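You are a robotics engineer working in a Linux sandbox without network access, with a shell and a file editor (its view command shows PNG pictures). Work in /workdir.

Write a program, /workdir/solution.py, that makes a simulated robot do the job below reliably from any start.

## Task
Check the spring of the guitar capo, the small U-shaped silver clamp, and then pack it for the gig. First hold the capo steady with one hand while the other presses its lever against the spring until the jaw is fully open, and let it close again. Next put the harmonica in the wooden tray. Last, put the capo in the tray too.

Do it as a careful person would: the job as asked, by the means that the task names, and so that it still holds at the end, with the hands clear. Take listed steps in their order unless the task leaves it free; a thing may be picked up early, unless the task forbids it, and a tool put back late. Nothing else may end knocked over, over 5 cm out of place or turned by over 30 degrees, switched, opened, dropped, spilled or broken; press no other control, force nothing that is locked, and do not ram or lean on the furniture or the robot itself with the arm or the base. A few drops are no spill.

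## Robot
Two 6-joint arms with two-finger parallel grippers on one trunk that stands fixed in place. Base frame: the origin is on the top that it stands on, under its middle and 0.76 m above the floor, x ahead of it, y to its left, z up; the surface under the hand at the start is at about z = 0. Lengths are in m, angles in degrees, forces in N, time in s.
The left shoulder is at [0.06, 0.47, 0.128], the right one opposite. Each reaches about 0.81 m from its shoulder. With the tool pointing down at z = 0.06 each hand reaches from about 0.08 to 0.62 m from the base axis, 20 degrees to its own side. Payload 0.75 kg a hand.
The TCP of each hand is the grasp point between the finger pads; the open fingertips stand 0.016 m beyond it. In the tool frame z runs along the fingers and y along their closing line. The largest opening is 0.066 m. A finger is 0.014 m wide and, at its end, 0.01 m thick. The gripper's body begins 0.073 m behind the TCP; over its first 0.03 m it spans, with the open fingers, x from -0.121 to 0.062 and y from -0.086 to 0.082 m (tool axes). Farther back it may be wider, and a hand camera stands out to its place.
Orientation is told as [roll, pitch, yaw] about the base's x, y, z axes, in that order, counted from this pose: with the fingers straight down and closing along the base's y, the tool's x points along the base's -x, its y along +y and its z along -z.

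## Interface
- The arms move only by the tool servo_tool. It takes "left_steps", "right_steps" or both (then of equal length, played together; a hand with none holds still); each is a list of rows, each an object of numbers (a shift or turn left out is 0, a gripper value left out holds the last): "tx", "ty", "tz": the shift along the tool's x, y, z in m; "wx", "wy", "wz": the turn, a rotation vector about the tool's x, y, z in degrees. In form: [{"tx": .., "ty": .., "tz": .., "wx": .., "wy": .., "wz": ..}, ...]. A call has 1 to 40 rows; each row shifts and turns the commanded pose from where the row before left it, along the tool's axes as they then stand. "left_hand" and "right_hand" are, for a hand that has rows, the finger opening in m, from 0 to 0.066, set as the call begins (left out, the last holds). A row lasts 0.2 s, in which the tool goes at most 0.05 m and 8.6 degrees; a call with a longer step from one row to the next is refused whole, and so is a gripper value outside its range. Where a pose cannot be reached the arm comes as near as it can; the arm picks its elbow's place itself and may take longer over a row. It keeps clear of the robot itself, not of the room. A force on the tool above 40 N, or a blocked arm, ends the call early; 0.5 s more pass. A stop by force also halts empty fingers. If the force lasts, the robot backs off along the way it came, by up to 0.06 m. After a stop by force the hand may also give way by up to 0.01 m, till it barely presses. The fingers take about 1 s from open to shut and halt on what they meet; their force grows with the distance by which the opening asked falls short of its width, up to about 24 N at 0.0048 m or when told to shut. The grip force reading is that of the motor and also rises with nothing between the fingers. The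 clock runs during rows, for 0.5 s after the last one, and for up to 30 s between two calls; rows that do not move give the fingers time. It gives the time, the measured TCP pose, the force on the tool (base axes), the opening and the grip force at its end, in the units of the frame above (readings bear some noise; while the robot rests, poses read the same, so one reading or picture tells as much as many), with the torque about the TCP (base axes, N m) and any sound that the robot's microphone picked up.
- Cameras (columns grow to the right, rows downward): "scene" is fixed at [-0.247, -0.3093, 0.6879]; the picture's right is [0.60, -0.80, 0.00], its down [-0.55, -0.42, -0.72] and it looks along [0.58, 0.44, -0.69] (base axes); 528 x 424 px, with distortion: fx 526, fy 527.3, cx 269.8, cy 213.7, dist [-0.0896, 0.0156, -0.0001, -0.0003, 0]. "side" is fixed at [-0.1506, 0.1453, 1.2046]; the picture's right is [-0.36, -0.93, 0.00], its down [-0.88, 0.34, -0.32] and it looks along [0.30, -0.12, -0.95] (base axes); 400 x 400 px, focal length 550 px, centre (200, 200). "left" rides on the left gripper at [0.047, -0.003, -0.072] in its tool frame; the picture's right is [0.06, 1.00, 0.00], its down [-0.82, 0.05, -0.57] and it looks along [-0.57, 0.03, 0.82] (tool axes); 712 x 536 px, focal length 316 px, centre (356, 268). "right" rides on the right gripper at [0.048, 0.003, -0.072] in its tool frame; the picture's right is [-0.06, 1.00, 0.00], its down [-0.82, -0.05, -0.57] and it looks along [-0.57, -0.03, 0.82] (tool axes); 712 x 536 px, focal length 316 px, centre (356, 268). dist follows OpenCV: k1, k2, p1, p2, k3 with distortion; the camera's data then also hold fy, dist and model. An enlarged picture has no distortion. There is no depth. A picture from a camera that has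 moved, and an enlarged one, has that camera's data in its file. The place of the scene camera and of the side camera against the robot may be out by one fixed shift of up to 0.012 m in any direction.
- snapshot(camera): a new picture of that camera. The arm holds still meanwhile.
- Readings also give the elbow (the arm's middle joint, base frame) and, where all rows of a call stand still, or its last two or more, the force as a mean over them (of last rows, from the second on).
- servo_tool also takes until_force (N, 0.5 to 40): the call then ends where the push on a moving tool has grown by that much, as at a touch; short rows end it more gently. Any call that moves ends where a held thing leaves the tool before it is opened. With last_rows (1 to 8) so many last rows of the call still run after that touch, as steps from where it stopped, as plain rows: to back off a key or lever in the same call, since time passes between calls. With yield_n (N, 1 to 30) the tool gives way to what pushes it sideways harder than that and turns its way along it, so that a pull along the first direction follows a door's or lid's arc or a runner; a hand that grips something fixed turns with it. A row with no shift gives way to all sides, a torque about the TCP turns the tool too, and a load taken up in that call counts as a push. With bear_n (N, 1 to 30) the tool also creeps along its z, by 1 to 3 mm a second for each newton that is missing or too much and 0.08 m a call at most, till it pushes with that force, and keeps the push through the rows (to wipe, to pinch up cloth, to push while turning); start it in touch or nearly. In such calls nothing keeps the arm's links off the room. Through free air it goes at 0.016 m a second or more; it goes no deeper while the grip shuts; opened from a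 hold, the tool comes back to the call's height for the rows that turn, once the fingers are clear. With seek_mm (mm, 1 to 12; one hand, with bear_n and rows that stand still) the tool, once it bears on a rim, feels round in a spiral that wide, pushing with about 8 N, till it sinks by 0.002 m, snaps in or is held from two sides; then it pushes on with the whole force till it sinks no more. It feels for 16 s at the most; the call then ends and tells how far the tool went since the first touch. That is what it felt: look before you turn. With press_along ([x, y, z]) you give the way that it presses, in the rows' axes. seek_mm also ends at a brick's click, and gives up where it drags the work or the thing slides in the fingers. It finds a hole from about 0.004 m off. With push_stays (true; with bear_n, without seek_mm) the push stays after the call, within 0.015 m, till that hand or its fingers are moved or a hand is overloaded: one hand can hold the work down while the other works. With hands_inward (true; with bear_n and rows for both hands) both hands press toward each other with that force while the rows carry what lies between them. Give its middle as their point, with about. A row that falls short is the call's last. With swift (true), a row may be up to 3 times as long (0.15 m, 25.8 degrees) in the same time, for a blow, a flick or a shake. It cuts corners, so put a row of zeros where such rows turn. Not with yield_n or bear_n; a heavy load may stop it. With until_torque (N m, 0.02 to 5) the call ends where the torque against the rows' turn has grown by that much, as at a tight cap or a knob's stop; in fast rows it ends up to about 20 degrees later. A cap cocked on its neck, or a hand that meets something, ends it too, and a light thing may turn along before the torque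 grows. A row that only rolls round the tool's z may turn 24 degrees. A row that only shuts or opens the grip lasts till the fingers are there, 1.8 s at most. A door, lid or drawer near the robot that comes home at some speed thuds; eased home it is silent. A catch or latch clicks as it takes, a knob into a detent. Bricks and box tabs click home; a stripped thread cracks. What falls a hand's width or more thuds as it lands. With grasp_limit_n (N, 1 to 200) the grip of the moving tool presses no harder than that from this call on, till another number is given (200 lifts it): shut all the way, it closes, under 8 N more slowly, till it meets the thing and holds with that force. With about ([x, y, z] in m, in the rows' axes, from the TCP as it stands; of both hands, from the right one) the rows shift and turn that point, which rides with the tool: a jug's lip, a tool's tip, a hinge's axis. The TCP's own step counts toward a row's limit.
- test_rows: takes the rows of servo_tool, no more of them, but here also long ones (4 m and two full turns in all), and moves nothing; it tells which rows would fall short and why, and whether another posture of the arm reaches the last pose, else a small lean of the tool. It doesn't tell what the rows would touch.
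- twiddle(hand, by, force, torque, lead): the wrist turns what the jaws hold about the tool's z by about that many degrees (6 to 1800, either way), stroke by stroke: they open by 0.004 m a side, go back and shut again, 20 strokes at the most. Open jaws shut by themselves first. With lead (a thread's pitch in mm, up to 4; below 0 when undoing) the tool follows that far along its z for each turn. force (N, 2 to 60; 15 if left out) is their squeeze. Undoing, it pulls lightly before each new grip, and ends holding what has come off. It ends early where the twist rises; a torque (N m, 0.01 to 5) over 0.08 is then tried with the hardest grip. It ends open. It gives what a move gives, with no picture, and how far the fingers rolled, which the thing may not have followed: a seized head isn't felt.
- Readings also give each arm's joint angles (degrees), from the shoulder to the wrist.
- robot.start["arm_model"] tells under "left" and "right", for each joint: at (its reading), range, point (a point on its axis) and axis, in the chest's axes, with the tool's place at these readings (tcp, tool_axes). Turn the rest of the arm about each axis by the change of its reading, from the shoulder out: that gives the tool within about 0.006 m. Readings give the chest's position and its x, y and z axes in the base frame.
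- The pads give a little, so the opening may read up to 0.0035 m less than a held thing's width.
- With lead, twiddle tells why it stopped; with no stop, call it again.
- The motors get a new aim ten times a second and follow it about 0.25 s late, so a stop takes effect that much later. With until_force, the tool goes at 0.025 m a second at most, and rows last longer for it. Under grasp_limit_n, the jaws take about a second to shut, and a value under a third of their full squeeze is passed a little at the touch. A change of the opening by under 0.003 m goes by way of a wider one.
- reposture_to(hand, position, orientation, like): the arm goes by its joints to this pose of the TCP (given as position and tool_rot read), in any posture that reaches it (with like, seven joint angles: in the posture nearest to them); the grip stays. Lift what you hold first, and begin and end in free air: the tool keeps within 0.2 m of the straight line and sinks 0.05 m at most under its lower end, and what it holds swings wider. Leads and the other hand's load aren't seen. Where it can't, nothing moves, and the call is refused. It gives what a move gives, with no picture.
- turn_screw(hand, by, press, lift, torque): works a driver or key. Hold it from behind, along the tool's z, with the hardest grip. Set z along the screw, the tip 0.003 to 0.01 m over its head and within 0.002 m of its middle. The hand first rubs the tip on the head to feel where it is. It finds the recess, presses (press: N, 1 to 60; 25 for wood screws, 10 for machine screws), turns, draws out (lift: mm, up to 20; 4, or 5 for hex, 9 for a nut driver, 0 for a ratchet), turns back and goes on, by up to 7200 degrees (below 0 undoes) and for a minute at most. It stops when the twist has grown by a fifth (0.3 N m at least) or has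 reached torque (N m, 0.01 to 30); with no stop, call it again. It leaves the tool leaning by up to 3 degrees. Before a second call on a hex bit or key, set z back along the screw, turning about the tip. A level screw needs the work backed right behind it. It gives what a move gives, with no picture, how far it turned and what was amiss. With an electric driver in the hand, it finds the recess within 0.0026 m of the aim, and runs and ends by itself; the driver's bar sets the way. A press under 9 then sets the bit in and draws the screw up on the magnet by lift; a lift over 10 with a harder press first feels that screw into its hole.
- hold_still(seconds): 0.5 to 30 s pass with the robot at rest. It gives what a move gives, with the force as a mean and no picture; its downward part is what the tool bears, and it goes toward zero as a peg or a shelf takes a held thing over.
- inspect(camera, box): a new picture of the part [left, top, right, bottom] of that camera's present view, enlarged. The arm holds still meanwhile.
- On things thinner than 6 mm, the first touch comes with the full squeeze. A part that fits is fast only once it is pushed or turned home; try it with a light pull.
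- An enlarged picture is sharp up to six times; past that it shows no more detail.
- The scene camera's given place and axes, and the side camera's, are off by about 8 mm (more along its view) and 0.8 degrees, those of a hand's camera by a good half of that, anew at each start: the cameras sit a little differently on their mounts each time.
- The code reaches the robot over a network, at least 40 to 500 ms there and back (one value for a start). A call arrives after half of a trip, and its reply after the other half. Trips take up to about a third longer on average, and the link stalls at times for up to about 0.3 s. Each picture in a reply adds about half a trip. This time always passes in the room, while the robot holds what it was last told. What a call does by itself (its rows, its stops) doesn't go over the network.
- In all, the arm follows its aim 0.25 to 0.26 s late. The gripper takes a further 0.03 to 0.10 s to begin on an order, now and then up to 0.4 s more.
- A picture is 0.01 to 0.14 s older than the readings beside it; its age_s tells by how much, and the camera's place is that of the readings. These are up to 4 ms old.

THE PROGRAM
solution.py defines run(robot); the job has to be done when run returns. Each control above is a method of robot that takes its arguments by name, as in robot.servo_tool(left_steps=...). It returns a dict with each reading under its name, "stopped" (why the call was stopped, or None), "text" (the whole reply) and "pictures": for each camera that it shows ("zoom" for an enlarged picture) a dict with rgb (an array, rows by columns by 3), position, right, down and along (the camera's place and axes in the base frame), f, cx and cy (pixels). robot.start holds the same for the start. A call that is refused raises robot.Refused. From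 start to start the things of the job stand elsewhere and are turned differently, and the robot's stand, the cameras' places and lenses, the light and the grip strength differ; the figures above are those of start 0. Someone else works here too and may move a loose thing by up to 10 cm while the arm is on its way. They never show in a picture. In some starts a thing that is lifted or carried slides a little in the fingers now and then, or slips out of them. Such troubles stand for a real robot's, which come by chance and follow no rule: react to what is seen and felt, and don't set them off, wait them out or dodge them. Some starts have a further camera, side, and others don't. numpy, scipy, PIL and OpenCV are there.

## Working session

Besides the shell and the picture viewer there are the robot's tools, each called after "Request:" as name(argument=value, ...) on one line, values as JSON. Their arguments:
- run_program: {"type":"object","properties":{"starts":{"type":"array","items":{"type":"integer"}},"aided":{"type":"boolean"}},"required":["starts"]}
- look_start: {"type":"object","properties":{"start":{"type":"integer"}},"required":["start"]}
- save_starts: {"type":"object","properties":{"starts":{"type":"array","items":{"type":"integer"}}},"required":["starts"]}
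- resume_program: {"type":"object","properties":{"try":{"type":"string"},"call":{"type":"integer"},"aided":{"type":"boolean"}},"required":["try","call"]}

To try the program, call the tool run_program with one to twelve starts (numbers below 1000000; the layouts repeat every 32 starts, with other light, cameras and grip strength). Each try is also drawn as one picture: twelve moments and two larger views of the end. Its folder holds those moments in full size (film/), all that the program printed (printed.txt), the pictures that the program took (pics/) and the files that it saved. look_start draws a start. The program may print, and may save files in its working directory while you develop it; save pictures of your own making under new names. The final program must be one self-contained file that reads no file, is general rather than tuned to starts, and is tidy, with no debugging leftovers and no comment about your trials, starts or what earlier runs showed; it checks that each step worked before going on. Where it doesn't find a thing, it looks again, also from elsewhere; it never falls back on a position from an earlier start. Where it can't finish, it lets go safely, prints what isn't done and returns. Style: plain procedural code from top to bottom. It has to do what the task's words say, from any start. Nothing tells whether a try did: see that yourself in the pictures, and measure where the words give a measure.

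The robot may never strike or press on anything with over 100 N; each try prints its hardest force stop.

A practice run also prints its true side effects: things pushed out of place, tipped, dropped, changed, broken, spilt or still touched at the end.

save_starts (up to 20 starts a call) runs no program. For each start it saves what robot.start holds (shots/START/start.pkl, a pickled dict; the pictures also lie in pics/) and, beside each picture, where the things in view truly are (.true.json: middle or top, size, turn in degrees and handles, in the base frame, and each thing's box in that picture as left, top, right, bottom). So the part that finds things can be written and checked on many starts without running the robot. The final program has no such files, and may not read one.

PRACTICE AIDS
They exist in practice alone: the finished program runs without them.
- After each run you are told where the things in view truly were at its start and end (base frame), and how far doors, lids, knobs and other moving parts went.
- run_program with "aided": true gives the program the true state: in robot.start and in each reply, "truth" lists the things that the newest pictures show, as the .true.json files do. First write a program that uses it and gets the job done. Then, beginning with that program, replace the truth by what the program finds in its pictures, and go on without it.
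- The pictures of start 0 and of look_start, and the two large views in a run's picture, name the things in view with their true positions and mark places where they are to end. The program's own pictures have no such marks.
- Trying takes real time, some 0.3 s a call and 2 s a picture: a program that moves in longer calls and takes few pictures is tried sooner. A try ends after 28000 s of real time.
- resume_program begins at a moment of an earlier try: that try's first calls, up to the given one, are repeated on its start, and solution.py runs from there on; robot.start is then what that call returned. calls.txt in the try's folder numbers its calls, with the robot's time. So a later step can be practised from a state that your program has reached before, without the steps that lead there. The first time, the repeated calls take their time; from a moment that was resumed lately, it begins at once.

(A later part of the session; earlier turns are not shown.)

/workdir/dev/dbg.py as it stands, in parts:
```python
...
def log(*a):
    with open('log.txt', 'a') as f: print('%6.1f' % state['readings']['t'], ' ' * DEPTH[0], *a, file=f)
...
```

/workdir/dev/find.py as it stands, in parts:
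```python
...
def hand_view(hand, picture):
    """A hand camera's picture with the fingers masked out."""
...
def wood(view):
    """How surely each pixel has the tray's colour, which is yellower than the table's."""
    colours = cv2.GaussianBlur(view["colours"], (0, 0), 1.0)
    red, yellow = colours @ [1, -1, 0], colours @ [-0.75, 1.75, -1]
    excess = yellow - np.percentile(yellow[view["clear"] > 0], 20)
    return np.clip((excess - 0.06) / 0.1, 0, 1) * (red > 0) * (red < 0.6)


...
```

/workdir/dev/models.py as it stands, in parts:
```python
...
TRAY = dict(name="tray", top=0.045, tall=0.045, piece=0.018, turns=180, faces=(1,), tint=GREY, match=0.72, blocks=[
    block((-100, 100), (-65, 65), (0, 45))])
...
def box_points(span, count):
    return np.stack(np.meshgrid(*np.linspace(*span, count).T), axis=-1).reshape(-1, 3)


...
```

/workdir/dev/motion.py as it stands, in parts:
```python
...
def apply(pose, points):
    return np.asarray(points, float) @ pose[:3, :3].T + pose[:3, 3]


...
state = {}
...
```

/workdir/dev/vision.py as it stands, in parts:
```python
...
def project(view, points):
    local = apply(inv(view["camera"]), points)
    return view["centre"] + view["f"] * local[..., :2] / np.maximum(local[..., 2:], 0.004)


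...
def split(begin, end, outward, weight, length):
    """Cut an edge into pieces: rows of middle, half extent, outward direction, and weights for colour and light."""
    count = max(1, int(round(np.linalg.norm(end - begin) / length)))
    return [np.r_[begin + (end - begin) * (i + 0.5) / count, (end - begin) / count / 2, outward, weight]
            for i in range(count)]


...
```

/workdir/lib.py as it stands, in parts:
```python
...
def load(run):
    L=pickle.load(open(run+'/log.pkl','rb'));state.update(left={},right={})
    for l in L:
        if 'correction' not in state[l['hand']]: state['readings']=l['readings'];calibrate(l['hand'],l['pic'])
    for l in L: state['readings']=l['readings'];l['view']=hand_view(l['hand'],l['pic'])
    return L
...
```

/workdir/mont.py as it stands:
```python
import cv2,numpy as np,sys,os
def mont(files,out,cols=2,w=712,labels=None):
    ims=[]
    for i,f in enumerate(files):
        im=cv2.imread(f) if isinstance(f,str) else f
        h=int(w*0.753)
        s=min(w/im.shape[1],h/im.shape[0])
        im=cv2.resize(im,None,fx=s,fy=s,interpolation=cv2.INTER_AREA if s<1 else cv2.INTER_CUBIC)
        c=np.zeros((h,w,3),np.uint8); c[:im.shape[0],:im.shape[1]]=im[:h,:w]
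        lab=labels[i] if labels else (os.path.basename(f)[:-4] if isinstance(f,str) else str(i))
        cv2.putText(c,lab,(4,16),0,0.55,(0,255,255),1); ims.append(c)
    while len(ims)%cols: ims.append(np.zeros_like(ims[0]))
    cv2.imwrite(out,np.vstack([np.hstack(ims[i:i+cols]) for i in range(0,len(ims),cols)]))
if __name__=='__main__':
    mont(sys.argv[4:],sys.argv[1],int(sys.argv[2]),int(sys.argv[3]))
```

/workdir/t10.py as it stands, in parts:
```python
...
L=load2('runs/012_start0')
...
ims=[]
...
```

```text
truly, at the end (base frame, m): guitar capo middle [0.223, 0.072, 0.012], turned 128.0 degrees; capo jaw middle [0.234, 0.081, 0.012], turned to -0.0 degrees (shut 0.0, open 25.0); harmonica middle [0.141, 0.081, 0.017], turned 41.0 degrees; wooden tray top [0.17, 0.08, 0.006], turned 0.0 degrees; patch lead middle [0.258, -0.175, 0.011]; patch lead plug middle [0.199, -0.219, 0.018], turned -90.0 degrees; echo mix knob middle [0.166, -0.252, 0.043], turned to 135.0 degrees (shut 0.0, open 270.0); echo time knob middle [0.166, -0.218, 0.043], turned to 135.0 degrees (shut 0.0, open 270.0); patch lead plug middle [0.199, -0.131, 0.018], turned -90.0 degrees; drive tone knob middle [0.166, -0.132, 0.043], turned to 135.0 degrees (shut 0.0, open 270.0); drive gain knob middle [0.166, -0.098, 0.043], turned to 135.0 degrees (shut 0.0, open 270.0); echo pedal middle [0.13, -0.235, 0.018], turned -90.0 degrees; pick tin middle [0.27, 0.57, 0.012], turned 0.0 degrees; echo pedal footswitch middle [0.094, -0.235, 0.046], slid to -0.0 (shut 0.0, open 0.002); wooden tray middle [0.17, 0.08, 0.023], turned 0.0 degrees; aa battery middle [0.3, 0.05, 0.007], turned 0.0 degrees
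truly, parts that move: capo jaw turns from 0 (shut) to 25 (open) degrees: -0 at the start, -0 to 25 on the way, -0 at the end; drive gain knob turns from 0 (shut) to 270 (open) degrees: 135 at the start, 135 to 135 on the way, 135 at the end; drive tone knob turns from 0 (shut) to 270 (open) degrees: 135 at the start, 135 to 135 on the way, 135 at the end; drive pedal footswitch slides from 0 (shut) to 2 (open) mm: -0 at the start, -0 to -0 on the way, -0 at the end; echo time knob turns from 0 (shut) to 270 (open) degrees: 135 at the start, 135 to 135 on the way, 135 at the end; echo mix knob turns from 0 (shut) to 270 (open) degrees: 135 at the start, 135 to 135 on the way, 135 at the end; echo pedal footswitch slides from 0 (shut) to 2 (open) mm: -0 at the start, -0 to -0 on the way, -0 at the end; power strip switch turns from -12 (shut) to 12 (open) degrees: 12 at the start, 12 to 12 on the way, 12 at the end
All done.

start 169: the program ran to its end; ended at 267 s after 115 calls; force stops 0; side effects: none; picture: runs/049_start169/film.png
truly, at the start (base frame, m): guitar capo middle [0.408, -0.151, 0.006], turned -87.0 degrees; capo jaw middle [0.393, -0.151, 0.006], turned to -0.0 degrees (shut 0.0, open 25.0); harmonica middle [0.257, 0.301, 0.011], turned 102.0 degrees; wooden tray top [0.17, 0.03, 0.006], turned 0.0 degrees; patch lead middle [0.258, -0.225, 0.011]; drive gain knob middle [0.166, -0.148, 0.043], turned to 135.0 degrees (shut 0.0, open 270.0); patch lead plug middle [0.199, -0.181, 0.018], turned -90.0 degrees; drive tone knob middle [0.166, -0.182, 0.043], turned to 135.0 degrees (shut 0.0, open 270.0); aa battery middle [0.3, 0.0, 0.007], turned 0.0 degrees; patch lead plug middle [0.199, -0.269, 0.018], turned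 -90.0 degrees; echo time knob middle [0.166, -0.268, 0.043], turned to 135.0 degrees (shut 0.0, open 270.0); drive pedal middle [0.13, -0.165, 0.018], turned -90.0 degrees; drive pedal footswitch middle [0.094, -0.165, 0.046], slid to -0.0 (shut 0.0, open 0.002); echo mix knob middle [0.166, -0.302, 0.043], turned to 135.0 degrees (shut 0.0, open 270.0); wooden tray middle [0.17, 0.03, 0.023], turned 0.0 degrees; echo pedal middle [0.13, -0.285, 0.018], turned -90.0 degrees
truly, at the end (base frame, m): guitar capo middle [0.217, 0.024, 0.012], turned 130.0 degrees; capo jaw middle [0.229, 0.032, 0.012], turned to -0.0 degrees (shut 0.0, open 25.0); harmonica middle [0.139, 0.035, 0.017], turned -138.0 degrees; wooden tray top [0.17, 0.03, 0.006], turned 0.0 degrees; patch lead middle [0.258, -0.225, 0.011]; patch lead plug middle [0.199, -0.269, 0.018], turned -90.0 degrees; power strip switch middle [0.502, 0.365, 0.04], turned to 12.0 degrees (shut -12.0, open 12.0); patch lead plug middle [0.199, -0.181, 0.018], turned -90.0 degrees; echo time knob middle [0.166, -0.268, 0.043], turned to 135.0 degrees (shut 0.0, open 270.0); drive tone knob middle [0.166, -0.182, 0.043], turned to 135.0 degrees (shut 0.0, open 270.0); echo mix knob middle [0.166, -0.302, 0.043], turned to 135.0 degrees (shut 0.0, open 270.0); drive gain knob middle [0.166, -0.148, 0.043], turned to 135.0 degrees (shut 0.0, open 270.0); pick tin middle [0.27, 0.52, 0.012], turned 0.0 degrees; guitar pick middle [0.285, 0.521, 0.005], turned -180.0 degrees; guitar pick middle [0.255, 0.519, 0.005], turned 0.0 degrees; echo pedal middle [0.13, -0.285, 0.018], turned -90.0 degrees
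truly, parts that move: capo jaw turns from 0 (shut) to 25 (open) degrees: -0 at the start, -0 to 25 on the way, -0 at the end; drive gain knob turns from 0 (shut) to 270 (open) degrees: 135 at the start, 135 to 135 on the way, 135 at the end; drive tone knob turns from 0 (shut) to 270 (open) degrees: 135 at the start, 135 to 135 on the way, 135 at the end; echo time knob turns from 0 (shut) to 270 (open) degrees: 135 at the start, 135 to 135 on the way, 135 at the end; drive pedal footswitch slides from 0 (shut) to 2 (open) mm: -0 at the start, -0 to -0 on the way, -0 at the end; echo mix knob turns from 0 (shut) to 270 (open) degrees: 135 at the start, 135 to 135 on the way, 135 at the end; power strip switch turns from -12 (shut) to 12 (open) degrees: 12 at the start, 12 to 12 on the way, 12 at the end
All done.

start 170: the program ran to its end; ended at 445 s after 170 calls; force stops 0; side effects: none; picture: runs/049_start170/film.png
truly, at the start (base frame, m): guitar capo middle [0.393, -0.214, 0.006], turned -124.0 degrees; capo jaw middle [0.381, -0.206, 0.006], turned to -0.0 degrees (shut 0.0, open 25.0); harmonica middle [0.278, 0.258, 0.011], turned 58.0 degrees; wooden tray top [0.17, 0.03, 0.006], turned 0.0 degrees; aa battery middle [0.3, 0.0, 0.007], turned 0.0 degrees; drive tone knob middle [0.166, -0.182, 0.043], turned to 135.0 degrees (shut 0.0, open 270.0); drive gain knob middle [0.166, -0.148, 0.043], turned to 135.0 degrees (shut 0.0, open 270.0); patch lead middle [0.258, -0.225, 0.011]; wooden tray middle [0.17, 0.03, 0.023], turned 0.0 degrees; patch lead plug middle [0.199, -0.181, 0.018], turned -90.0 degrees; echo time knob middle [0.166, -0.268, 0.043], turned to 135.0 degrees (shut 0.0, open 270.0); patch lead plug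 middle [0.199, -0.269, 0.018], turned -90.0 degrees; echo mix knob middle [0.166, -0.302, 0.043], turned to 135.0 degrees (shut 0.0, open 270.0); drive pedal middle [0.13, -0.165, 0.018], turned -90.0 degrees; drive pedal footswitch middle [0.094, -0.165, 0.046], slid to -0.0 (shut 0.0, open 0.002); power strip switch middle [0.502, 0.365, 0.04], turned to 12.0 degrees (shut -12.0, open 12.0)
truly, at the end (base frame, m): guitar capo middle [0.222, 0.023, 0.012], turned 133.0 degrees; capo jaw middle [0.232, 0.032, 0.012], turned to -0.0 degrees (shut 0.0, open 25.0); harmonica middle [0.138, 0.029, 0.017], turned -139.0 degrees; wooden tray top [0.17, 0.03, 0.006], turned 0.0 degrees; patch lead middle [0.258, -0.225, 0.011]; patch lead plug middle [0.199, -0.269, 0.018], turned -90.0 degrees; power strip switch middle [0.502, 0.365, 0.04], turned to 12.0 degrees (shut -12.0, open 12.0); patch lead plug middle [0.199, -0.181, 0.018], turned -90.0 degrees; echo time knob middle [0.166, -0.268, 0.043], turned to 135.0 degrees (shut 0.0, open 270.0); drive tone knob middle [0.166, -0.182, 0.043], turned to 135.0 degrees (shut 0.0, open 270.0); echo mix knob middle [0.166, -0.302, 0.043], turned to 135.0 degrees (shut 0.0, open 270.0); pick tin middle [0.27, 0.52, 0.012], turned 0.0 degrees; drive gain knob middle [0.166, -0.148, 0.043], turned to 135.0 degrees (shut 0.0, open 270.0); echo pedal middle [0.13, -0.285, 0.018], turned -90.0 degrees; aa battery middle [0.3, 0.0, 0.007], turned 0.0 degrees; drive pedal middle [0.13, -0.165, 0.018], turned -90.0 degrees
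truly, parts that move: capo jaw turns from 0 (shut) to 25 (open) degrees: -0 at the start, -0 to 25 on the way, -0 at the end; drive tone knob turns from 0 (shut) to 270 (open) degrees: 135 at the start, 135 to 135 on the way, 135 at the end; drive gain knob turns from 0 (shut) to 270 (open) degrees: 135 at the start, 135 to 135 on the way, 135 at the end; echo time knob turns from 0 (shut) to 270 (open) degrees: 135 at the start, 135 to 135 on the way, 135 at the end; echo mix knob turns from 0 (shut) to 270 (open) degrees: 135 at the start, 135 to 135 on the way, 135 at the end; drive pedal footswitch slides from 0 (shut) to 2 (open) mm: -0 at the start, -0 to -0 on the way, -0 at the end; power strip switch turns from -12 (shut) to 12 (open) degrees: 12 at the start, 12 to 12 on the way, 12 at the end; echo pedal footswitch slides from 0 (shut) to 2 (open) mm: -0 at the start, -0 to -0 on the way, -0 at the end
All done.

start 173: the program ran to its end; ended at 326 s after 147 calls; force stops 0; side effects: none; picture: runs/049_start173/film.png
truly, at the start (base frame, m): guitar capo middle [0.385, -0.005, 0.006], turned -126.0 degrees; capo jaw middle [0.374, 0.003, 0.006], turned to -0.0 degrees (shut 0.0, open 25.0); harmonica middle [0.24, 0.355, 0.011], turned 117.0 degrees; wooden tray top [0.17, 0.08, 0.006], turned 0.0 degrees; drive gain knob middle [0.166, -0.098, 0.043], turned to 135.0 degrees (shut 0.0, open 270.0); aa battery middle [0.3, 0.05, 0.007], turned 0.0 degrees; drive tone knob middle [0.166, -0.132, 0.043], turned to 135.0 degrees (shut 0.0, open 270.0); power strip switch middle [0.502, 0.415, 0.04], turned to 12.0 degrees (shut -12.0, open 12.0); patch lead plug middle [0.199, -0.131, 0.018], turned -90.0 degrees;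 patch lead middle [0.258, -0.175, 0.011]; wooden tray middle [0.17, 0.08, 0.023], turned 0.0 degrees; drive pedal middle [0.13, -0.115, 0.018], turned -90.0 degrees; echo time knob middle [0.166, -0.218, 0.043], turned to 135.0 degrees (shut 0.0, open 270.0); patch lead plug middle [0.199, -0.219, 0.018], turned -90.0 degrees; echo mix knob middle [0.166, -0.252, 0.043], turned to 135.0 degrees (shut 0.0, open 270.0); guitar pick middle [0.285, 0.571, 0.005], turned -180.0 degrees
truly, at the end (base frame, m): guitar capo middle [0.22, 0.076, 0.012], turned 133.0 degrees; capo jaw middle [0.231, 0.085, 0.012], turned to -0.0 degrees (shut 0.0, open 25.0); harmonica middle [0.136, 0.085, 0.017], turned -138.0 degrees; wooden tray top [0.17, 0.08, 0.006], turned 0.0 degrees; patch lead middle [0.258, -0.175, 0.011]; patch lead plug middle [0.199, -0.219, 0.018], turned -90.0 degrees; echo mix knob middle [0.166, -0.252, 0.043], turned to 135.0 degrees (shut 0.0, open 270.0); echo time knob middle [0.166, -0.218, 0.043], turned to 135.0 degrees (shut 0.0, open 270.0); patch lead plug middle [0.199, -0.131, 0.018], turned -90.0 degrees; drive tone knob middle [0.166, -0.132, 0.043], turned to 135.0 degrees (shut 0.0, open 270.0); drive gain knob middle [0.166, -0.098, 0.043], turned to 135.0 degrees (shut 0.0, open 270.0); echo pedal middle [0.13, -0.235, 0.018], turned -90.0 degrees; wooden tray middle [0.17, 0.08, 0.023], turned 0.0 degrees; echo pedal footswitch middle [0.094, -0.235, 0.046], slid to -0.0 (shut 0.0, open 0.002); pick tin middle [0.27, 0.57, 0.012], turned 0.0 degrees; aa battery middle [0.3, 0.05, 0.007], turned 0.0 degrees
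truly, parts that move: capo jaw turns from 0 (shut) to 25 (open) degrees: -0 at the start, -0 to 25 on the way, -0 at the end; drive gain knob turns from 0 (shut) to 270 (open) degrees: 135 at the start, 135 to 135 on the way, 135 at the end; drive tone knob turns from 0 (shut) to 270 (open) degrees: 135 at the start, 135 to 135 on the way, 135 at the end; power strip switch turns from -12 (shut) to 12 (open) degrees: 12 at the start, 12 to 12 on the way, 12 at the end; echo time knob turns from 0 (shut) to 270 (open) degrees: 135 at the start, 135 to 135 on the way, 135 at the end; echo mix knob turns from 0 (shut) to 270 (open) degrees: 135 at the start, 135 to 135 on the way, 135 at the end; drive pedal footswitch slides from 0 (shut) to 2 (open) mm: -0 at the start, -0 to -0 on the way, -0 at the end; echo pedal footswitch slides from 0 (shut) to 2 (open) mm: -0 at the start, -0 to -0 on the way, -0 at the end
All done.

start 175: the program ran to its end; ended at 261 s after 121 calls; force stops 0; side effects: none; picture: runs/049_start175/film.png
truly, at the start (base frame, m): guitar capo middle [0.328, -0.237, 0.006], turned 34.0 degrees; capo jaw middle [0.335, -0.249, 0.006], turned to -0.0 degrees (shut 0.0, open 25.0); harmonica middle [0.177, 0.209, 0.011], turned -48.0 degrees; wooden tray top [0.17, 0.03, 0.006], turned 0.0 degrees; aa battery middle [0.3, 0.0, 0.007], turned 0.0 degrees; patch lead middle [0.258, -0.225, 0.011]; wooden tray middle [0.17, 0.03, 0.023], turned 0.0 degrees; patch lead plug middle [0.199, -0.269, 0.018], turned -90.0 degrees; echo time knob middle [0.166, -0.268, 0.043], turned to 135.0 degrees (shut 0.0, open 270.0); patch lead plug middle [0.199, -0.181, 0.018], turned -90.0 degrees; drive tone knob middle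 [0.166, -0.182, 0.043], turned to 135.0 degrees (shut 0.0, open 270.0); echo mix knob middle [0.166, -0.302, 0.043], turned to 135.0 degrees (shut 0.0, open 270.0); drive gain knob middle [0.166, -0.148, 0.043], turned to 135.0 degrees (shut 0.0, open 270.0); echo pedal middle [0.13, -0.285, 0.018], turned -90.0 degrees; drive pedal middle [0.13, -0.165, 0.018], turned -90.0 degrees
truly, at the end (base frame, m): guitar capo middle [0.221, 0.026, 0.012], turned 130.0 degrees; capo jaw middle [0.232, 0.034, 0.012], turned to -0.0 degrees (shut 0.0, open 25.0); harmonica middle [0.136, 0.029, 0.017], turned 40.0 degrees; wooden tray top [0.17, 0.03, 0.006], turned 0.0 degrees; patch lead middle [0.258, -0.225, 0.011]; patch lead plug middle [0.199, -0.269, 0.018], turned -90.0 degrees; power strip switch middle [0.502, 0.365, 0.04], turned to 12.0 degrees (shut -12.0, open 12.0); patch lead plug middle [0.199, -0.181, 0.018], turned -90.0 degrees; echo time knob middle [0.166, -0.268, 0.043], turned to 135.0 degrees (shut 0.0, open 270.0); echo mix knob middle [0.166, -0.302, 0.043], turned to 135.0 degrees (shut 0.0, open 270.0); drive tone knob middle [0.166, -0.182, 0.043], turned to 135.0 degrees (shut 0.0, open 270.0); pick tin middle [0.27, 0.52, 0.012], turned 0.0 degrees; guitar pick middle [0.285, 0.521, 0.005], turned -180.0 degrees; drive gain knob middle [0.166, -0.148, 0.043], turned to 135.0 degrees (shut 0.0, open 270.0); guitar pick middle [0.255, 0.519, 0.005], turned 0.0 degrees; echo pedal middle [0.13, -0.285, 0.018], turned -90.0 degrees
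truly, parts that move: capo jaw turns from 0 (shut) to 25 (open) degrees: -0 at the start, -0 to 25 on the way, -0 at the end; echo time knob turns from 0 (shut) to 270 (open) degrees: 135 at the start, 135 to 135 on the way, 135 at the end; drive tone knob turns from 0 (shut) to 270 (open) degrees: 135 at the start, 135 to 135 on the way, 135 at the end; echo mix knob turns from 0 (shut) to 270 (open) degrees: 135 at the start, 135 to 135 on the way, 135 at the end; drive gain knob turns from 0 (shut) to 270 (open) degrees: 135 at the start, 135 to 135 on the way, 135 at the end; echo pedal footswitch slides from 0 (shut) to 2 (open) mm: -0 at the start, -0 to -0 on the way, -0 at the end; drive pedal footswitch slides from 0 (shut) to 2 (open) mm: -0 at the start, -0 to -0 on the way, -0 at the end; power strip switch turns from -12 (shut) to 12 (open) degrees: 12 at the start, 12 to 12 on the way, 12 at the end
All done.

start 176: the program ran to its end; ended at 415 s after 192 calls; force stops 0; side effects: none; picture: runs/049_start176/film.png
truly, at the start (base frame, m): guitar capo middle [0.358, 0.004, 0.006], turned -12.0 degrees; capo jaw middle [0.355, -0.01, 0.006], turned to -0.0 degrees (shut 0.0, open 25.0); harmonica middle [0.168, 0.273, 0.011], turned 73.0 degrees; wooden tray top [0.17, 0.08, 0.006], turned 0.0 degrees; aa battery middle [0.3, 0.05, 0.007], turned 0.0 degrees; drive gain knob middle [0.166, -0.098, 0.043], turned to 135.0 degrees (shut 0.0, open 270.0); wooden tray middle [0.17, 0.08, 0.023], turned 0.0 degrees; drive tone knob middle [0.166, -0.132, 0.043], turned to 135.0 degrees (shut 0.0, open 270.0); patch lead plug middle [0.199, -0.131, 0.018], turned -90.0 degrees; patch lead middle [0.258, -0.175, 0.011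]; drive pedal middle [0.13, -0.115, 0.018], turned -90.0 degrees; power strip switch middle [0.502, 0.415, 0.04], turned to 12.0 degrees (shut -12.0, open 12.0); echo time knob middle [0.166, -0.218, 0.043], turned to 135.0 degrees (shut 0.0, open 270.0); patch lead plug middle [0.199, -0.219, 0.018], turned -90.0 degrees; echo mix knob middle [0.166, -0.252, 0.043], turned to 135.0 degrees (shut 0.0, open 270.0); echo pedal middle [0.13, -0.235, 0.018], turned -90.0 degrees
truly, at the end (base frame, m): guitar capo middle [0.212, 0.071, 0.012], turned 134.0 degrees; capo jaw middle [0.223, 0.08, 0.012], turned to -0.0 degrees (shut 0.0, open 25.0); harmonica middle [0.133, 0.083, 0.017], turned -135.0 degrees; wooden tray top [0.17, 0.081, 0.006], turned 0.0 degrees; patch lead middle [0.258, -0.175, 0.011]; patch lead plug middle [0.199, -0.219, 0.018], turned -90.0 degrees; echo mix knob middle [0.166, -0.252, 0.043], turned to 135.0 degrees (shut 0.0, open 270.0); echo time knob middle [0.166, -0.218, 0.043], turned to 135.0 degrees (shut 0.0, open 270.0); power strip switch middle [0.502, 0.415, 0.04], turned to 12.0 degrees (shut -12.0, open 12.0); patch lead plug middle [0.199, -0.131, 0.018], turned -90.0 degrees; drive tone knob middle [0.166, -0.132, 0.043], turned to 135.0 degrees (shut 0.0, open 270.0); drive gain knob middle [0.166, -0.098, 0.043], turned to 135.0 degrees (shut 0.0, open 270.0); echo pedal middle [0.13, -0.235, 0.018], turned -90.0 degrees; pick tin middle [0.27, 0.57, 0.012], turned 0.0 degrees; guitar pick middle [0.285, 0.571, 0.005], turned -180.0 degrees; guitar pick middle [0.255, 0.569, 0.005], turned 0.0 degrees
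truly, parts that move: capo jaw turns from 0 (shut) to 25 (open) degrees: -0 at the start, -0 to 25 on the way, -0 at the end; drive gain knob turns from 0 (shut) to 270 (open) degrees: 135 at the start, 135 to 135 on the way, 135 at the end; drive tone knob turns from 0 (shut) to 270 (open) degrees: 135 at the start, 135 to 135 on the way, 135 at the end; power strip switch turns from -12 (shut) to 12 (open) degrees: 12 at the start, 12 to 12 on the way, 12 at the end; echo time knob turns from 0 (shut) to 270 (open) degrees: 135 at the start, 135 to 135 on the way, 135 at the end; echo mix knob turns from 0 (shut) to 270 (open) degrees: 135 at the start, 135 to 135 on the way, 135 at the end; echo pedal footswitch slides from 0 (shut) to 2 (open) mm: -0 at the start, -0 to -0 on the way, -0 at the end; drive pedal footswitch slides from 0 (shut) to 2 (open) mm: -0 at the start, -0 to -0 on the way, -0 at the end
All done.

start 178: the program ran to its end; ended at 311 s after 138 calls; force stops 0; side effects: none; picture: runs/049_start178/film.png
truly, at the start (base frame, m): guitar capo middle [0.374, -0.214, 0.006], turned -61.0 degrees; capo jaw middle [0.361, -0.22, 0.006], turned to -0.0 degrees (shut 0.0, open 25.0); harmonica middle [0.248, 0.129, 0.011], turned -8.0 degrees; wooden tray top [0.17, 0.03, 0.006], turned 0.0 degrees; aa battery middle [0.3, 0.0, 0.007], turned 0.0 degrees; wooden tray middle [0.17, 0.03, 0.023], turned 0.0 degrees; drive tone knob middle [0.166, -0.182, 0.043], turned to 135.0 degrees (shut 0.0, open 270.0); patch lead middle [0.258, -0.225, 0.011]; drive gain knob middle [0.166, -0.148, 0.043], turned to 135.0 degrees (shut 0.0, open 270.0); patch lead plug middle [0.199, -0.181, 0.018], turned -90.0 degrees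; echo time knob middle [0.166, -0.268, 0.043], turned to 135.0 degrees (shut 0.0, open 270.0); patch lead plug middle [0.199, -0.269, 0.018], turned -90.0 degrees; echo mix knob middle [0.166, -0.302, 0.043], turned to 135.0 degrees (shut 0.0, open 270.0); drive pedal middle [0.13, -0.165, 0.018], turned -90.0 degrees; drive pedal footswitch middle [0.094, -0.165, 0.046], slid to -0.0 (shut 0.0, open 0.002); echo pedal middle [0.13, -0.285, 0.018], turned -90.0 degrees
truly, at the end (base frame, m): guitar capo middle [0.223, 0.024, 0.012], turned 130.0 degrees; capo jaw middle [0.234, 0.032, 0.012], turned to -0.0 degrees (shut 0.0, open 25.0); harmonica middle [0.137, 0.031, 0.017], turned 40.0 degrees; wooden tray top [0.17, 0.03, 0.006], turned 0.0 degrees; patch lead middle [0.258, -0.225, 0.011]; patch lead plug middle [0.199, -0.269, 0.018], turned -90.0 degrees; patch lead plug middle [0.199, -0.181, 0.018], turned -90.0 degrees; echo time knob middle [0.166, -0.268, 0.043], turned to 135.0 degrees (shut 0.0, open 270.0); echo mix knob middle [0.166, -0.302, 0.043], turned to 135.0 degrees (shut 0.0, open 270.0); drive tone knob middle [0.166, -0.182, 0.043], turned to 135.0 degrees (shut 0.0, open 270.0); pick tin middle [0.27, 0.52, 0.012], turned 0.0 degrees; guitar pick middle [0.255, 0.519, 0.005], turned 0.0 degrees; drive gain knob middle [0.166, -0.148, 0.043], turned to 135.0 degrees (shut 0.0, open 270.0); echo pedal middle [0.13, -0.285, 0.018], turned -90.0 degrees; drive pedal middle [0.13, -0.165, 0.018], turned -90.0 degrees; aa battery middle [0.3, 0.0, 0.007], turned 0.0 degrees
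truly, parts that move: capo jaw turns from 0 (shut) to 25 (open) degrees: -0 at the start, -0 to 25 on the way, -0 at the end; drive tone knob turns from 0 (shut) to 270 (open) degrees: 135 at the start, 135 to 135 on the way, 135 at the end; drive gain knob turns from 0 (shut) to 270 (open) degrees: 135 at the start, 135 to 135 on the way, 135 at the end; echo time knob turns from 0 (shut) to 270 (open) degrees: 135 at the start, 135 to 135 on the way, 135 at the end; echo mix knob turns from 0 (shut) to 270 (open) degrees: 135 at the start, 135 to 135 on the way, 135 at the end; drive pedal footswitch slides from 0 (shut) to 2 (open) mm: -0 at the start, -0 to -0 on the way, -0 at the end; echo pedal footswitch slides from 0 (shut) to 2 (open) mm: -0 at the start, -0 to -0 on the way, -0 at the end; power strip switch turns from -12 (shut) to 12 (open) degrees: 12 at the start, 12 to 12 on the way, 12 at the end
All done.

start 179: the program ran to its end; ended at 288 s after 138 calls; force stops 0; side effects: none; picture: runs/049_start179/film.png
truly, at the start (base frame, m): guitar capo middle [0.387, -0.183, 0.006], turned 82.0 degrees; capo jaw middle [0.401, -0.185, 0.006], turned to -0.0 degrees (shut 0.0, open 25.0); harmonica middle [0.237, 0.384, 0.011], turned 99.0 degrees; wooden tray top [0.22, 0.08, 0.006], turned 0.0 degrees; patch lead middle [0.308, -0.175, 0.011]; patch lead plug middle [0.249, -0.131, 0.018], turned -90.0 degrees; drive tone knob middle [0.216, -0.132, 0.043], turned to 135.0 degrees (shut 0.0, open 270.0); patch lead plug middle [0.249, -0.219, 0.018], turned -90.0 degrees; drive gain knob middle [0.216, -0.098, 0.043], turned to 135.0 degrees (shut 0.0, open 270.0); echo time knob middle [0.216, -0.218, 0.043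], turned to 135.0 degrees (shut 0.0, open 270.0); aa battery middle [0.35, 0.05, 0.007], turned 0.0 degrees; echo mix knob middle [0.216, -0.252, 0.043], turned to 135.0 degrees (shut 0.0, open 270.0); wooden tray middle [0.22, 0.08, 0.023], turned 0.0 degrees; drive pedal middle [0.18, -0.115, 0.018], turned -90.0 degrees; echo pedal middle [0.18, -0.235, 0.018], turned -90.0 degrees; drive pedal footswitch middle [0.144, -0.115, 0.046], slid to -0.0 (shut 0.0, open 0.002)
truly, at the end (base frame, m): guitar capo middle [0.275, 0.075, 0.012], turned 128.0 degrees; capo jaw middle [0.287, 0.083, 0.012], turned to -0.0 degrees (shut 0.0, open 25.0); harmonica middle [0.185, 0.079, 0.017], turned -140.0 degrees; wooden tray top [0.22, 0.08, 0.006], turned 0.0 degrees; patch lead middle [0.308, -0.175, 0.011]; patch lead plug middle [0.249, -0.219, 0.018], turned -90.0 degrees; echo mix knob middle [0.216, -0.252, 0.043], turned to 135.0 degrees (shut 0.0, open 270.0); echo time knob middle [0.216, -0.218, 0.043], turned to 135.0 degrees (shut 0.0, open 270.0); patch lead plug middle [0.249, -0.131, 0.018], turned -90.0 degrees; drive tone knob middle [0.216, -0.132, 0.043], turned to 135.0 degrees (shut 0.0, open 270.0); drive gain knob middle [0.216, -0.098, 0.043], turned to 135.0 degrees (shut 0.0, open 270.0); echo pedal middle [0.18, -0.235, 0.018], turned -90.0 degrees; echo pedal footswitch middle [0.144, -0.235, 0.046], slid to -0.0 (shut 0.0, open 0.002); drive pedal middle [0.18, -0.115, 0.018], turned -90.0 degrees; drive pedal footswitch middle [0.144, -0.115, 0.046], slid to -0.0 (shut 0.0, open 0.002); power strip switch middle [0.552, 0.415, 0.04], turned to 12.0 degrees (shut -12.0, open 12.0)
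truly, parts that move: capo jaw turns from 0 (shut) to 25 (open) degrees: -0 at the start, -0 to 25 on the way, -0 at the end; drive tone knob turns from 0 (shut) to 270 (open) degrees: 135 at the start, 135 to 135 on the way, 135 at the end; drive gain knob turns from 0 (shut) to 270 (open) degrees: 135 at the start, 135 to 135 on the way, 135 at the end; echo time knob turns from 0 (shut) to 270 (open) degrees: 135 at the start, 135 to 135 on the way, 135 at the end; echo mix knob turns from 0 (shut) to 270 (open) degrees: 135 at the start, 135 to 135 on the way, 135 at the end; drive pedal footswitch slides from 0 (shut) to 2 (open) mm: -0 at the start, -0 to -0 on the way, -0 at the end; echo pedal footswitch slides from 0 (shut) to 2 (open) mm: -0 at the start, -0 to -0 on the way, -0 at the end; power strip switch turns from -12 (shut) to 12 (open) degrees: 12 at the start, 12 to 12 on the way, 12 at the end
All done.

start 181: the program ran to its end; ended at 317 s after 139 calls; force stops 0; side effects: none; picture: runs/049_start181/film.png
truly, at the start (base frame, m): guitar capo middle [0.427, -0.24, 0.006], turned -14.0 degrees; capo jaw middle [0.423, -0.254, 0.006], turned to -0.0 degrees (shut 0.0, open 25.0); harmonica middle [0.174, 0.23, 0.011], turned 53.0 degrees; wooden tray top [0.22, 0.03, 0.006], turned 0.0 degrees; aa battery middle [0.35, 0.0, 0.007], turned 0.0 degrees; wooden tray middle [0.22, 0.03, 0.023], turned 0.0 degrees; patch lead middle [0.308, -0.225, 0.011]; patch lead plug middle [0.249, -0.269, 0.018], turned -90.0 degrees; echo mix knob middle [0.216, -0.302, 0.043], turned to 135.0 degrees (shut 0.0, open 270.0); echo time knob middle [0.216, -0.268, 0.043], turned to 135.0 degrees (shut 0.0, open 270.0);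 patch lead plug middle [0.249, -0.181, 0.018], turned -90.0 degrees; drive tone knob middle [0.216, -0.182, 0.043], turned to 135.0 degrees (shut 0.0, open 270.0); drive gain knob middle [0.216, -0.148, 0.043], turned to 135.0 degrees (shut 0.0, open 270.0); echo pedal middle [0.18, -0.285, 0.018], turned -90.0 degrees; echo pedal footswitch middle [0.144, -0.285, 0.046], slid to -0.0 (shut 0.0, open 0.002); drive pedal middle [0.18, -0.165, 0.018], turned -90.0 degrees
truly, at the end (base frame, m): guitar capo middle [0.276, 0.027, 0.012], turned 129.0 degrees; capo jaw middle [0.287, 0.035, 0.012], turned to -0.0 degrees (shut 0.0, open 25.0); harmonica middle [0.188, 0.031, 0.017], turned -139.0 degrees; wooden tray top [0.224, 0.033, 0.006], turned 0.0 degrees; patch lead middle [0.308, -0.225, 0.011]; patch lead plug middle [0.249, -0.269, 0.018], turned -90.0 degrees; echo time knob middle [0.216, -0.268, 0.043], turned to 135.0 degrees (shut 0.0, open 270.0); patch lead plug middle [0.249, -0.181, 0.018], turned -90.0 degrees; drive tone knob middle [0.216, -0.182, 0.043], turned to 135.0 degrees (shut 0.0, open 270.0); echo mix knob middle [0.216, -0.302, 0.043], turned to 135.0 degrees (shut 0.0, open 270.0); drive gain knob middle [0.216, -0.148, 0.043], turned to 135.0 degrees (shut 0.0, open 270.0); echo pedal middle [0.18, -0.285, 0.018], turned -90.0 degrees; pick tin middle [0.32, 0.52, 0.012], turned 0.0 degrees; drive pedal middle [0.18, -0.165, 0.018], turned -90.0 degrees; echo pedal footswitch middle [0.144, -0.285, 0.046], slid to -0.0 (shut 0.0, open 0.002); drive pedal footswitch middle [0.144, -0.165, 0.046], slid to -0.0 (shut 0.0, open 0.002)
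truly, parts that move: capo jaw turns from 0 (shut) to 25 (open) degrees: -0 at the start, -0 to 25 on the way, -0 at the end; echo mix knob turns from 0 (shut) to 270 (open) degrees: 135 at the start, 135 to 135 on the way, 135 at the end; echo time knob turns from 0 (shut) to 270 (open) degrees: 135 at the start, 135 to 135 on the way, 135 at the end; drive tone knob turns from 0 (shut) to 270 (open) degrees: 135 at the start, 135 to 135 on the way, 135 at the end; drive gain knob turns from 0 (shut) to 270 (open) degrees: 135 at the start, 135 to 135 on the way, 135 at the end; echo pedal footswitch slides from 0 (shut) to 2 (open) mm: -0 at the start, -0 to -0 on the way, -0 at the end; drive pedal footswitch slides from 0 (shut) to 2 (open) mm: -0 at the start, -0 to -0 on the way, -0 at the end; power strip switch turns from -12 (shut) to 12 (open) degrees: 12 at the start, 12 to 12 on the way, 12 at the end
All done.
```

```bash
cd /workdir && cp -r dev dev_049 && python rep.py 049 | grep -v "^   m\|press first" | cut -c1-150; for s in 165 181; do echo == $s; awk '/> put_in_tray/{on=1} /< put_in_tray/{on=0} on' runs/049_start$s/log.txt | grep -E "set_down|TOUCH|move|fingers|< follow_tray|< hover" | awk '{ $1=$1; print }' | cut -c1-110; done
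```

```text
runs/049_start161 | t 293.4 search 4 downF 0 enter 1 enterF 0 trayF 0 setdown 2 seenF 0 jaw ['24.5', '0.43']
runs/049_start164 | t 303.0 search 7 downF 0 enter 1 enterF 0 trayF 3 setdown 2 seenF 0 jaw ['25.1', '1.96']
runs/049_start165 | t 282.6 search 4 downF 0 enter 1 enterF 0 trayF 0 setdown 2 seenF 0 jaw ['26.7', '1.66']
runs/049_start167 | t 266.5 search 4 downF 0 enter 1 enterF 0 trayF 0 setdown 2 seenF 0 jaw ['25.9', '2.20']
runs/049_start169 | t 266.8 search 5 downF 1 enter 1 enterF 0 trayF 0 setdown 2 seenF 0 jaw ['23.3', '0.79']
runs/049_start170 | t 445.2 search 7 downF 1 enter 1 enterF 0 trayF 1 setdown 2 seenF 0 jaw ['24.1', '2.10']
    277.9 STOPPED stopped in row 6 (right hand): the held thing left the tool; the commanded pose is now the measu
runs/049_start173 | t 326.2 search 6 downF 1 enter 1 enterF 0 trayF 0 setdown 3 seenF 0 jaw ['25.4', '1.24']
runs/049_start175 | t 261.2 search 4 downF 0 enter 1 enterF 0 trayF 0 setdown 2 seenF 0 jaw ['25.0', '0.06']
runs/049_start176 | t 415.2 search 8 downF 1 enter 1 enterF 0 trayF 1 setdown 2 seenF 0 jaw ['23.0', '0.76']
    50.5 STOPPED stopped in row 1 (right hand): the held thing left the tool; the commanded pose is now the measur
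    288.0 STOPPED stopped in row 32 (right hand): the held thing left the tool; the commanded pose is now the meas
    331.8 STOPPED stopped in row 8 (right hand): the held thing left the tool; the commanded pose is now the measu
runs/049_start178 | t 310.4 search 4 downF 0 enter 1 enterF 0 trayF 0 setdown 2 seenF 0 jaw ['25.4', '0.12']
runs/049_start179 | t 287.9 search 5 downF 1 enter 1 enterF 0 trayF 0 setdown 2 seenF 0 jaw ['24.9', '1.71']
runs/049_start181 | t 317.0 search 4 downF 0 enter 1 enterF 0 trayF 0 setdown 2 seenF 0 jaw ['24.2', '0.84']
== 165
200.3 move left [147 303 130] err [ 0.1 -0. -0.9] 0.1 F [ 2 -1 -9] open 0.0272 R
205.8 move left [148 35 128] err [ 0.5 0.4 -8.7] 1.6 F [-3 15 -4] open 0.0272 R
207.3 move left [148 35 128] err [-0.9 -0. 0.9] 0.2 F [ 5 -16 1] open 0.0272 R
207.3 < follow_tray (177.1 30.8 -2.2 | 0.4 -2.1 -1.8)
209.9 move left [143 36 126] err [ 0.1 -0.3 0.2] 0.3 F [ 1 -1 5] open 0.0272 R
209.9 < follow_tray (176.2 30.1 -2.4 | -0.5 -1.4 -1.7)
209.9 < hover_over_tray True
212.9 move left [144 36 91] err [-0.5 0.9 -0.9] 0.1 F [ 0 -3 6] open 0.0272 R
212.9 < follow_tray (175.1 29.6 -1.9 | 0.0 -1.9 -1.9)
212.9 < hover_over_tray True
215.5 move left [143 35 91] err [-0.5 0.5 -2.2] 0.2 F [-2 10 -1] open 0.0272 R
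215.5 > set_down left (140.0 31.4 4.9 | 0.0 0.0 39.1)
217.6 move left [143 35 40] err [ 1.3 -0.6 1.7] 0.1 F [ 1 -3 4] open 0.0271 R
221.9 TOUCH left [144.2 34.2 41.6] [ 0.3 -0.4 -12.1] [-0. -2. 8.] 0.0271 None
224.3 fingers left 0.0361 0.0362 0.0
226.6 move left [145 34 120] err [-0.8 0.9 -1.5] 0.3 F [ 0 2 -9] open 0.0362 R
226.6 < set_down True
242.1 move right [ 434 -167 130] err [-0.6 0.1 -1.6] 0.3 F [ 0 0 -8] open 0.0086 R
249.3 move right [209 23 119] err [ 1.2 -0.3 -2.6] 1.2 F [ -4 -19 -4] open 0.0086 R
249.3 < follow_tray (169.0 27.0 -1.5 | -0.8 1.3 -3.1)
252.1 move right [205 18 118] err [ 0.3 2.1 -0.9] 0.5 F [ 6 23 2] open 0.0086 R
252.1 < follow_tray (169.1 26.6 -1.5 | -1.2 0.9 -3.4)
252.1 < hover_over_tray True
255.3 move right [205 18 83] err [ 0.4 -1.4 0.3] 0.3 F [ 4 13 -3] open 0.0086 R
255.3 < follow_tray (170.2 26.8 -1.4 | -1.3 0.6 -3.5)
255.3 < hover_over_tray True
258.1 move right [205 16 83] err [-1.3 -0.5 0.3] 0.3 F [ 2 10 -4] open 0.0086 R
258.1 > set_down right (222.8 16.9 5.5 | 0.0 0.0 125.8)
260.3 move right [205 16 32] err [0.4 1.4 2.3] 0.4 F [1 4 5] open 0.0086 R
261.8 move right [205 16 32] err [-0. -0.6 -1.9] 0.2 F [0 1 3] open 0.0086 R
266.1 TOUCH right [205.3 15.8 30.4] [ 0.1 1. -8.8] [2. 3. 5.] 0.0086 None
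268.5 fingers right 0.0176 0.0178 0.2
271.0 move right [205 16 120] err [-0.1 0. -1. ] 0.6 F [ 0 0 -8] open 0.0179 R
271.0 < set_down True
== 181
222.4 move left [161 224 130] err [-0.7 0.4 -0.1] 0.0 F [ 2 -1 -9] open 0.0272 R
232.4 move left [180 33 126] err [-0.5 -0.9 -6.6] 1.1 F [-3 14 -3] open 0.0272 R
234.0 move left [180 33 126] err [ 0.1 -0.4 -0.6] 0.2 F [ 4 -18 1] open 0.0272 R
234.0 < follow_tray (209.4 29.4 -2.4 | -0.5 2.3 0.9)
236.9 move left [185 35 126] err [ 0.8 -0.4 1. ] 0.4 F [-1 2 -6] open 0.0272 R
236.9 < follow_tray (209.7 28.9 -1.9 | -1.0 2.1 1.1)
236.9 < hover_over_tray True
240.2 move left [185 35 91] err [-0.6 0.5 0.3] 0.4 F [ 0 -2 5] open 0.0272 R
240.2 < follow_tray (211.3 29.7 -1.8 | -1.1 2.3 1.1)
240.2 < hover_over_tray True
243.1 move left [186 36 91] err [0.5 0.6 0.2] 0.2 F [-4 13 -3] open 0.0272 R
243.1 > set_down left (182.1 31.5 5.7 | 0.0 0.0 -137.9)
245.4 move left [186 36 40] err [ 0.4 -0.5 0.8] 0.5 F [ 1 -2 4] open 0.0272 R
249.7 TOUCH left [186.1 35.1 40.4] [-0.2 -0.8 -3. ] [ 1. -2. 7.] 0.0272 None
252.2 fingers left 0.0362 0.0364 0.1
254.6 move left [186 35 120] err [ 0. 0.9 -1.1] 0.6 F [ 2 -5 -4] open 0.0364 R
254.6 < set_down True
270.6 move right [ 433 -164 130] err [ 0.6 1.2 -1.6] 0.1 F [ 1 0 -8] open 0.0092 R
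278.1 move right [244 22 120] err [-0.7 -2.3 0.1] 1.0 F [ -6 -21 -6] open 0.0092 R
278.1 < follow_tray (227.4 25.9 -4.8 | -1.9 -1.7 1.9)
281.4 move right [258 22 118] err [-0.7 0. 0.9] 0.4 F [ -6 -16 -3] open 0.0092 R
281.4 < follow_tray (226.7 25.6 -5.2 | -1.4 -1.2 1.8)
281.4 < hover_over_tray True
285.0 move right [259 21 83] err [-0.7 0.7 0.9] 0.5 F [1 4 6] open 0.0092 R
285.0 < follow_tray (226.1 25.8 -6.8 | -1.5 -2.3 2.3)
285.0 < hover_over_tray True
288.1 move right [258 21 83] err [ 0.6 -0.2 -5.6] 0.3 F [ 7 21 1] open 0.0092 R
289.7 move right [258 21 83] err [0.6 0.1 0.1] 0.3 F [ 0 -1 -9] open 0.0092 R
289.7 > set_down right (276.5 21.1 4.0 | 0.0 0.0 131.4)
291.9 move right [258 21 32] err [ 0.2 -0.1 3.6] 0.5 F [2 3 5] open 0.0092 R
293.5 move right [258 21 32] err [0.1 0.3 0.1] 0.3 F [ -4 -15 0] open 0.0092 R
297.9 TOUCH right [258.2 21. 32. ] [ 1.1 2.7 -12.8] [2. 3. 5.] 0.0093 None
300.3 fingers right 0.0183 0.0184 0.6
302.9 move right [259 24 120] err [-2.8 -0.3 -5.9] 0.5 F [-1 -2 -8] open 0.0182 R
302.9 < set_down True
```

```bash
cd /workdir && awk '/> put_in_tray/{on=1} /< put_in_tray/{on=0} on' runs/049_start164/log.txt | grep -E "FIT [0-9]+ tray|< search|< hover|put_in" | awk '{ $1=$1; print }' | cut -c1-110; for s in 170 176; do echo == $s; awk '/> pack right/{on=1} on' runs/049_start$s/log.txt | grep -E "STOPPED|SOUND|< search|< come_down|< choose|< hover|< set_down|draw_clear" | awk '{ $1=$1; print }' | cut -c1-100;  grep -A1 STOPPED runs/049_start$s/log.txt | grep move | awk '{ $1=$1; print }' | cut -c1-100; done
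```

```text
180.9 > put_in_tray left ..
188.4 FIT 21 tray (220.0 80.6 -4.6 | -0.9 -1.4 -7.4) jaw -0.0 m 0.99 s 0.31
190.7 FIT 23 tray (224.8 81.8 -5.3 | -0.6 -0.8 -7.2) jaw -0.0 m 0.78 s 0.33
193.0 FIT 25 tray (220.2 83.4 -4.5 | 0.2 -1.9 -7.3) jaw -0.0 m 0.86 s 0.36
195.3 FIT 27 tray (225.3 81.9 -4.9 | -0.4 -1.3 -7.3) jaw 0.0 m 0.77 s 0.31
195.3 < hover_over_tray True
198.0 FIT 29 tray (218.7 82.8 -4.6 | 0.6 -1.0 -7.5) jaw 0.0 m 0.95 s 0.28
200.4 FIT 31 tray (219.1 82.1 -4.0 | -0.4 -0.8 -7.1) jaw -0.0 m 0.99 s 0.33
200.4 < hover_over_tray True
226.5 > put_in_tray right ..
237.0 FIT 34 tray (207.3 89.1 6.2 | 0.2 0.4 1.2) jaw -0.0 m 0.55 s 0.33
237.0 < hover_over_tray False
241.2 FIT 35 tray (200.4 98.9 8.7 | 5.3 1.1 2.4) jaw -0.0 m 0.89 s 0.59
241.2 < search tray
249.5 FIT 37 tray (200.6 90.6 3.4 | 3.5 3.0 5.4) jaw -0.0 m 0.56 s 0.36
249.5 < hover_over_tray False
253.8 FIT 38 tray (201.9 96.3 12.0 | 3.9 2.0 3.6) jaw -0.0 m 0.81 s 0.64
253.8 < search tray
259.2 FIT 40 tray (201.3 91.3 0.7 | 2.4 1.6 4.0) jaw -0.0 m 0.72 s 0.28
259.2 < hover_over_tray False
263.6 FIT 41 tray (202.5 95.9 11.2 | -3.3 -1.7 -176.8) jaw -0.0 m 0.85 s 0.56
263.6 < search tray
263.6 > put_in_tray right ..
269.2 FIT 43 tray (201.5 91.1 0.1 | 1.5 2.3 3.2) jaw -0.0 m 0.85 s 0.28
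269.2 < hover_over_tray True
272.2 FIT 45 tray (203.4 90.9 0.8 | 1.7 2.7 2.6) jaw -0.0 m 0.83 s 0.33
272.2 < hover_over_tray True
== 170
273.5 < hover_over_tray True
277.9 STOPPED stopped in row 6 (right hand): the held thing left the tool; the commanded pose is now
277.9 < hover_over_tray False
287.6 < search capo-stand
287.6 < choose_grip (3.6 4.0 57.8 | -166.0 0.0 -180.0) 0.0074
287.6 > draw_clear right capo-stand (3.6 4.0 57.8 | -166.0 0.0 -180.0)
315.3 < draw_clear None
323.6 < search capo
323.6 < choose_grip (11.6 16.3 18.8 | -173.0 0.0 180.0) 0.0122
349.8 < come_down False
361.0 < search capo
361.0 < choose_grip (11.6 16.3 18.8 | -173.0 0.0 180.0) 0.0118
390.4 < come_down True
407.0 < hover_over_tray True
411.4 < hover_over_tray True
432.2 < set_down True
277.9 move right [205 15 91] err [ 1.3 -0.4 2.8] 0.4 F [1 3 1] open 0.0001 R
== 176
288.0 STOPPED stopped in row 32 (right hand): the held thing left the tool; the commanded pose is no
288.0 < hover_over_tray False
296.9 < search capo
296.9 < choose_grip (11.6 12.3 18.8 | 173.0 0.0 -180.0) 0.0022
324.4 < come_down True
331.8 STOPPED stopped in row 8 (right hand): the held thing left the tool; the commanded pose is now
337.9 < search capo
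337.9 < choose_grip (3.6 -16.1 18.8 | 173.0 0.0 -180.0) 0.0092
365.8 < come_down True
382.8 < hover_over_tray True
387.4 < hover_over_tray True
401.6 < set_down True
50.5 move right [373 9 120] err [ 0.4 0.6 -14.1] 1.6 F [2 3 3] open 0.0 R
288.0 move right [207 71 120] err [ 2.5 -5.4 -6.8] 2.8 F [ 7 24 5] open 0.0001 R
331.8 move right [193 81 130] err [-0.2 -1.7 -2.5] 0.4 F [ -4 -14 -4] open 0.0001 R
```

```bash
cd /workdir && cat lib.py | head -30; cat > t70.py <<'EOF'
import sys,pickle,cv2,numpy as np
src=''.join(open('dev/%s.py'%n).read() for n in 'motion vision models find pick job'.split())
exec(src)
d=sys.argv[1]; L=pickle.load(open('runs/'+d+'/log.pkl','rb')); ims=[]
for i in eval(sys.argv[2]):
    l=L[i]; pic=dict(l['pic'],rgb=cv2.imdecode(l['pic']['rgb'],1)); h=l['hand']
    state.update(readings=l['readings']); state[h]=dict(correction=l['correction'],thing=l['thing'],held=l['held'])
    v=hand_view(h,pic); im=pic['rgb'][...,::-1].copy()
    w=(wood(v)*255).astype(np.uint8); w=cv2.cvtColor(w,cv2.COLOR_GRAY2BGR); w[v['clear']==0]=(80,0,0)
    for shape,g,s,r in l['fits']:
        if shape['name']=='tray':
            p=project(v,apply(r[0],box_points(TRAY['blocks'][0][0],2))); hull=cv2.convexHull(np.int32(np.clip(p,-1e4,1e4)))
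            cv2.polylines(w,[hull],True,(0,255,0),2)
    ims.append(cv2.resize(np.vstack([im,w]),None,fx=0.55,fy=0.55,interpolation=cv2.INTER_AREA))
cv2.imwrite('pics/m.png',np.hstack(ims))
EOF
python t70.py 049_start164 "[23,34,40]"
```

```text
import pickle,glob,os,time
for _f in ('motion','vision','models','find','pick','job'):
    if os.path.exists(f'/workdir/dev/{_f}.py'): exec(open(f'/workdir/dev/{_f}.py').read())
np.set_printoptions(precision=4,suppress=True,linewidth=200)
from mont import mont
def draw(rgb,view,pose,pieces,col=(0,255,0),k=1,im=None,gamma=0.7):
    if im is None: im=cv2.resize((255*(rgb[...,::-1]/255.)**gamma).astype(np.uint8),None,fx=k,fy=k,interpolation=cv2.INTER_CUBIC)
    a=(project(view,apply(pose,pieces[:,:3]-0.6*pieces[:,3:6]))+.5)*k-.5;b=(project(view,apply(pose,pieces[:,:3]+0.6*pieces[:,3:6]))+.5)*k-.5
    for p,q in zip(a,b): cv2.line(im,tuple(np.int32(np.clip(p,-1e4,1e4)*16).tolist()),tuple(np.int32(np.clip(q,-1e4,1e4)*16).tolist()),col,1,cv2.LINE_AA,4)
    return im
def crop(im,c,r):
    im=cv2.copyMakeBorder(im,r,r,r,r,0);u=int(np.clip(c[0],0,im.shape[1]-2*r));v=int(np.clip(c[1],0,im.shape[0]-2*r));return im[v:v+2*r,u:u+2*r]
def tool_of(r,h): return tool_frame(r[h+'_position'],r[h+'_tool_rot'])
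def load(run):
    L=pickle.load(open(run+'/log.pkl','rb'));state.update(left={},right={})
    for l in L:
        if 'correction' not in state[l['hand']]: state['readings']=l['readings'];calibrate(l['hand'],l['pic'])
    for l in L: state['readings']=l['readings'];l['view']=hand_view(l['hand'],l['pic'])
    return L
def tr(l,name):
    for x in l['truth']:
        if x['name']==name and 'centre' in x: return frame(x['centre'][:2]+[0],[0,0,x['yaw']])
NAMES={'capo':'guitar capo','harmonica':'harmonica','tray':'wooden tray'}
def show(l,shape,pose,angle=0,r=110,k=2,col=(0,255,0)):
    v=l['view'];p=block_edges(shape,apply(inv(pose),v['camera'][:3,3]),angle)
    im=draw(l['pic']['rgb'],v,pose,p,col,k);return crop(im,project(v,pose[:3,3])*k,r*k)
def load2(run):
    L=pickle.load(open(run+'/log.pkl','rb'));state.update(left={},right={})
    for l in L:
        if l['pic']['rgb'].ndim<3: l['pic']['rgb']=cv2.imdecode(l['pic']['rgb'],1)
```

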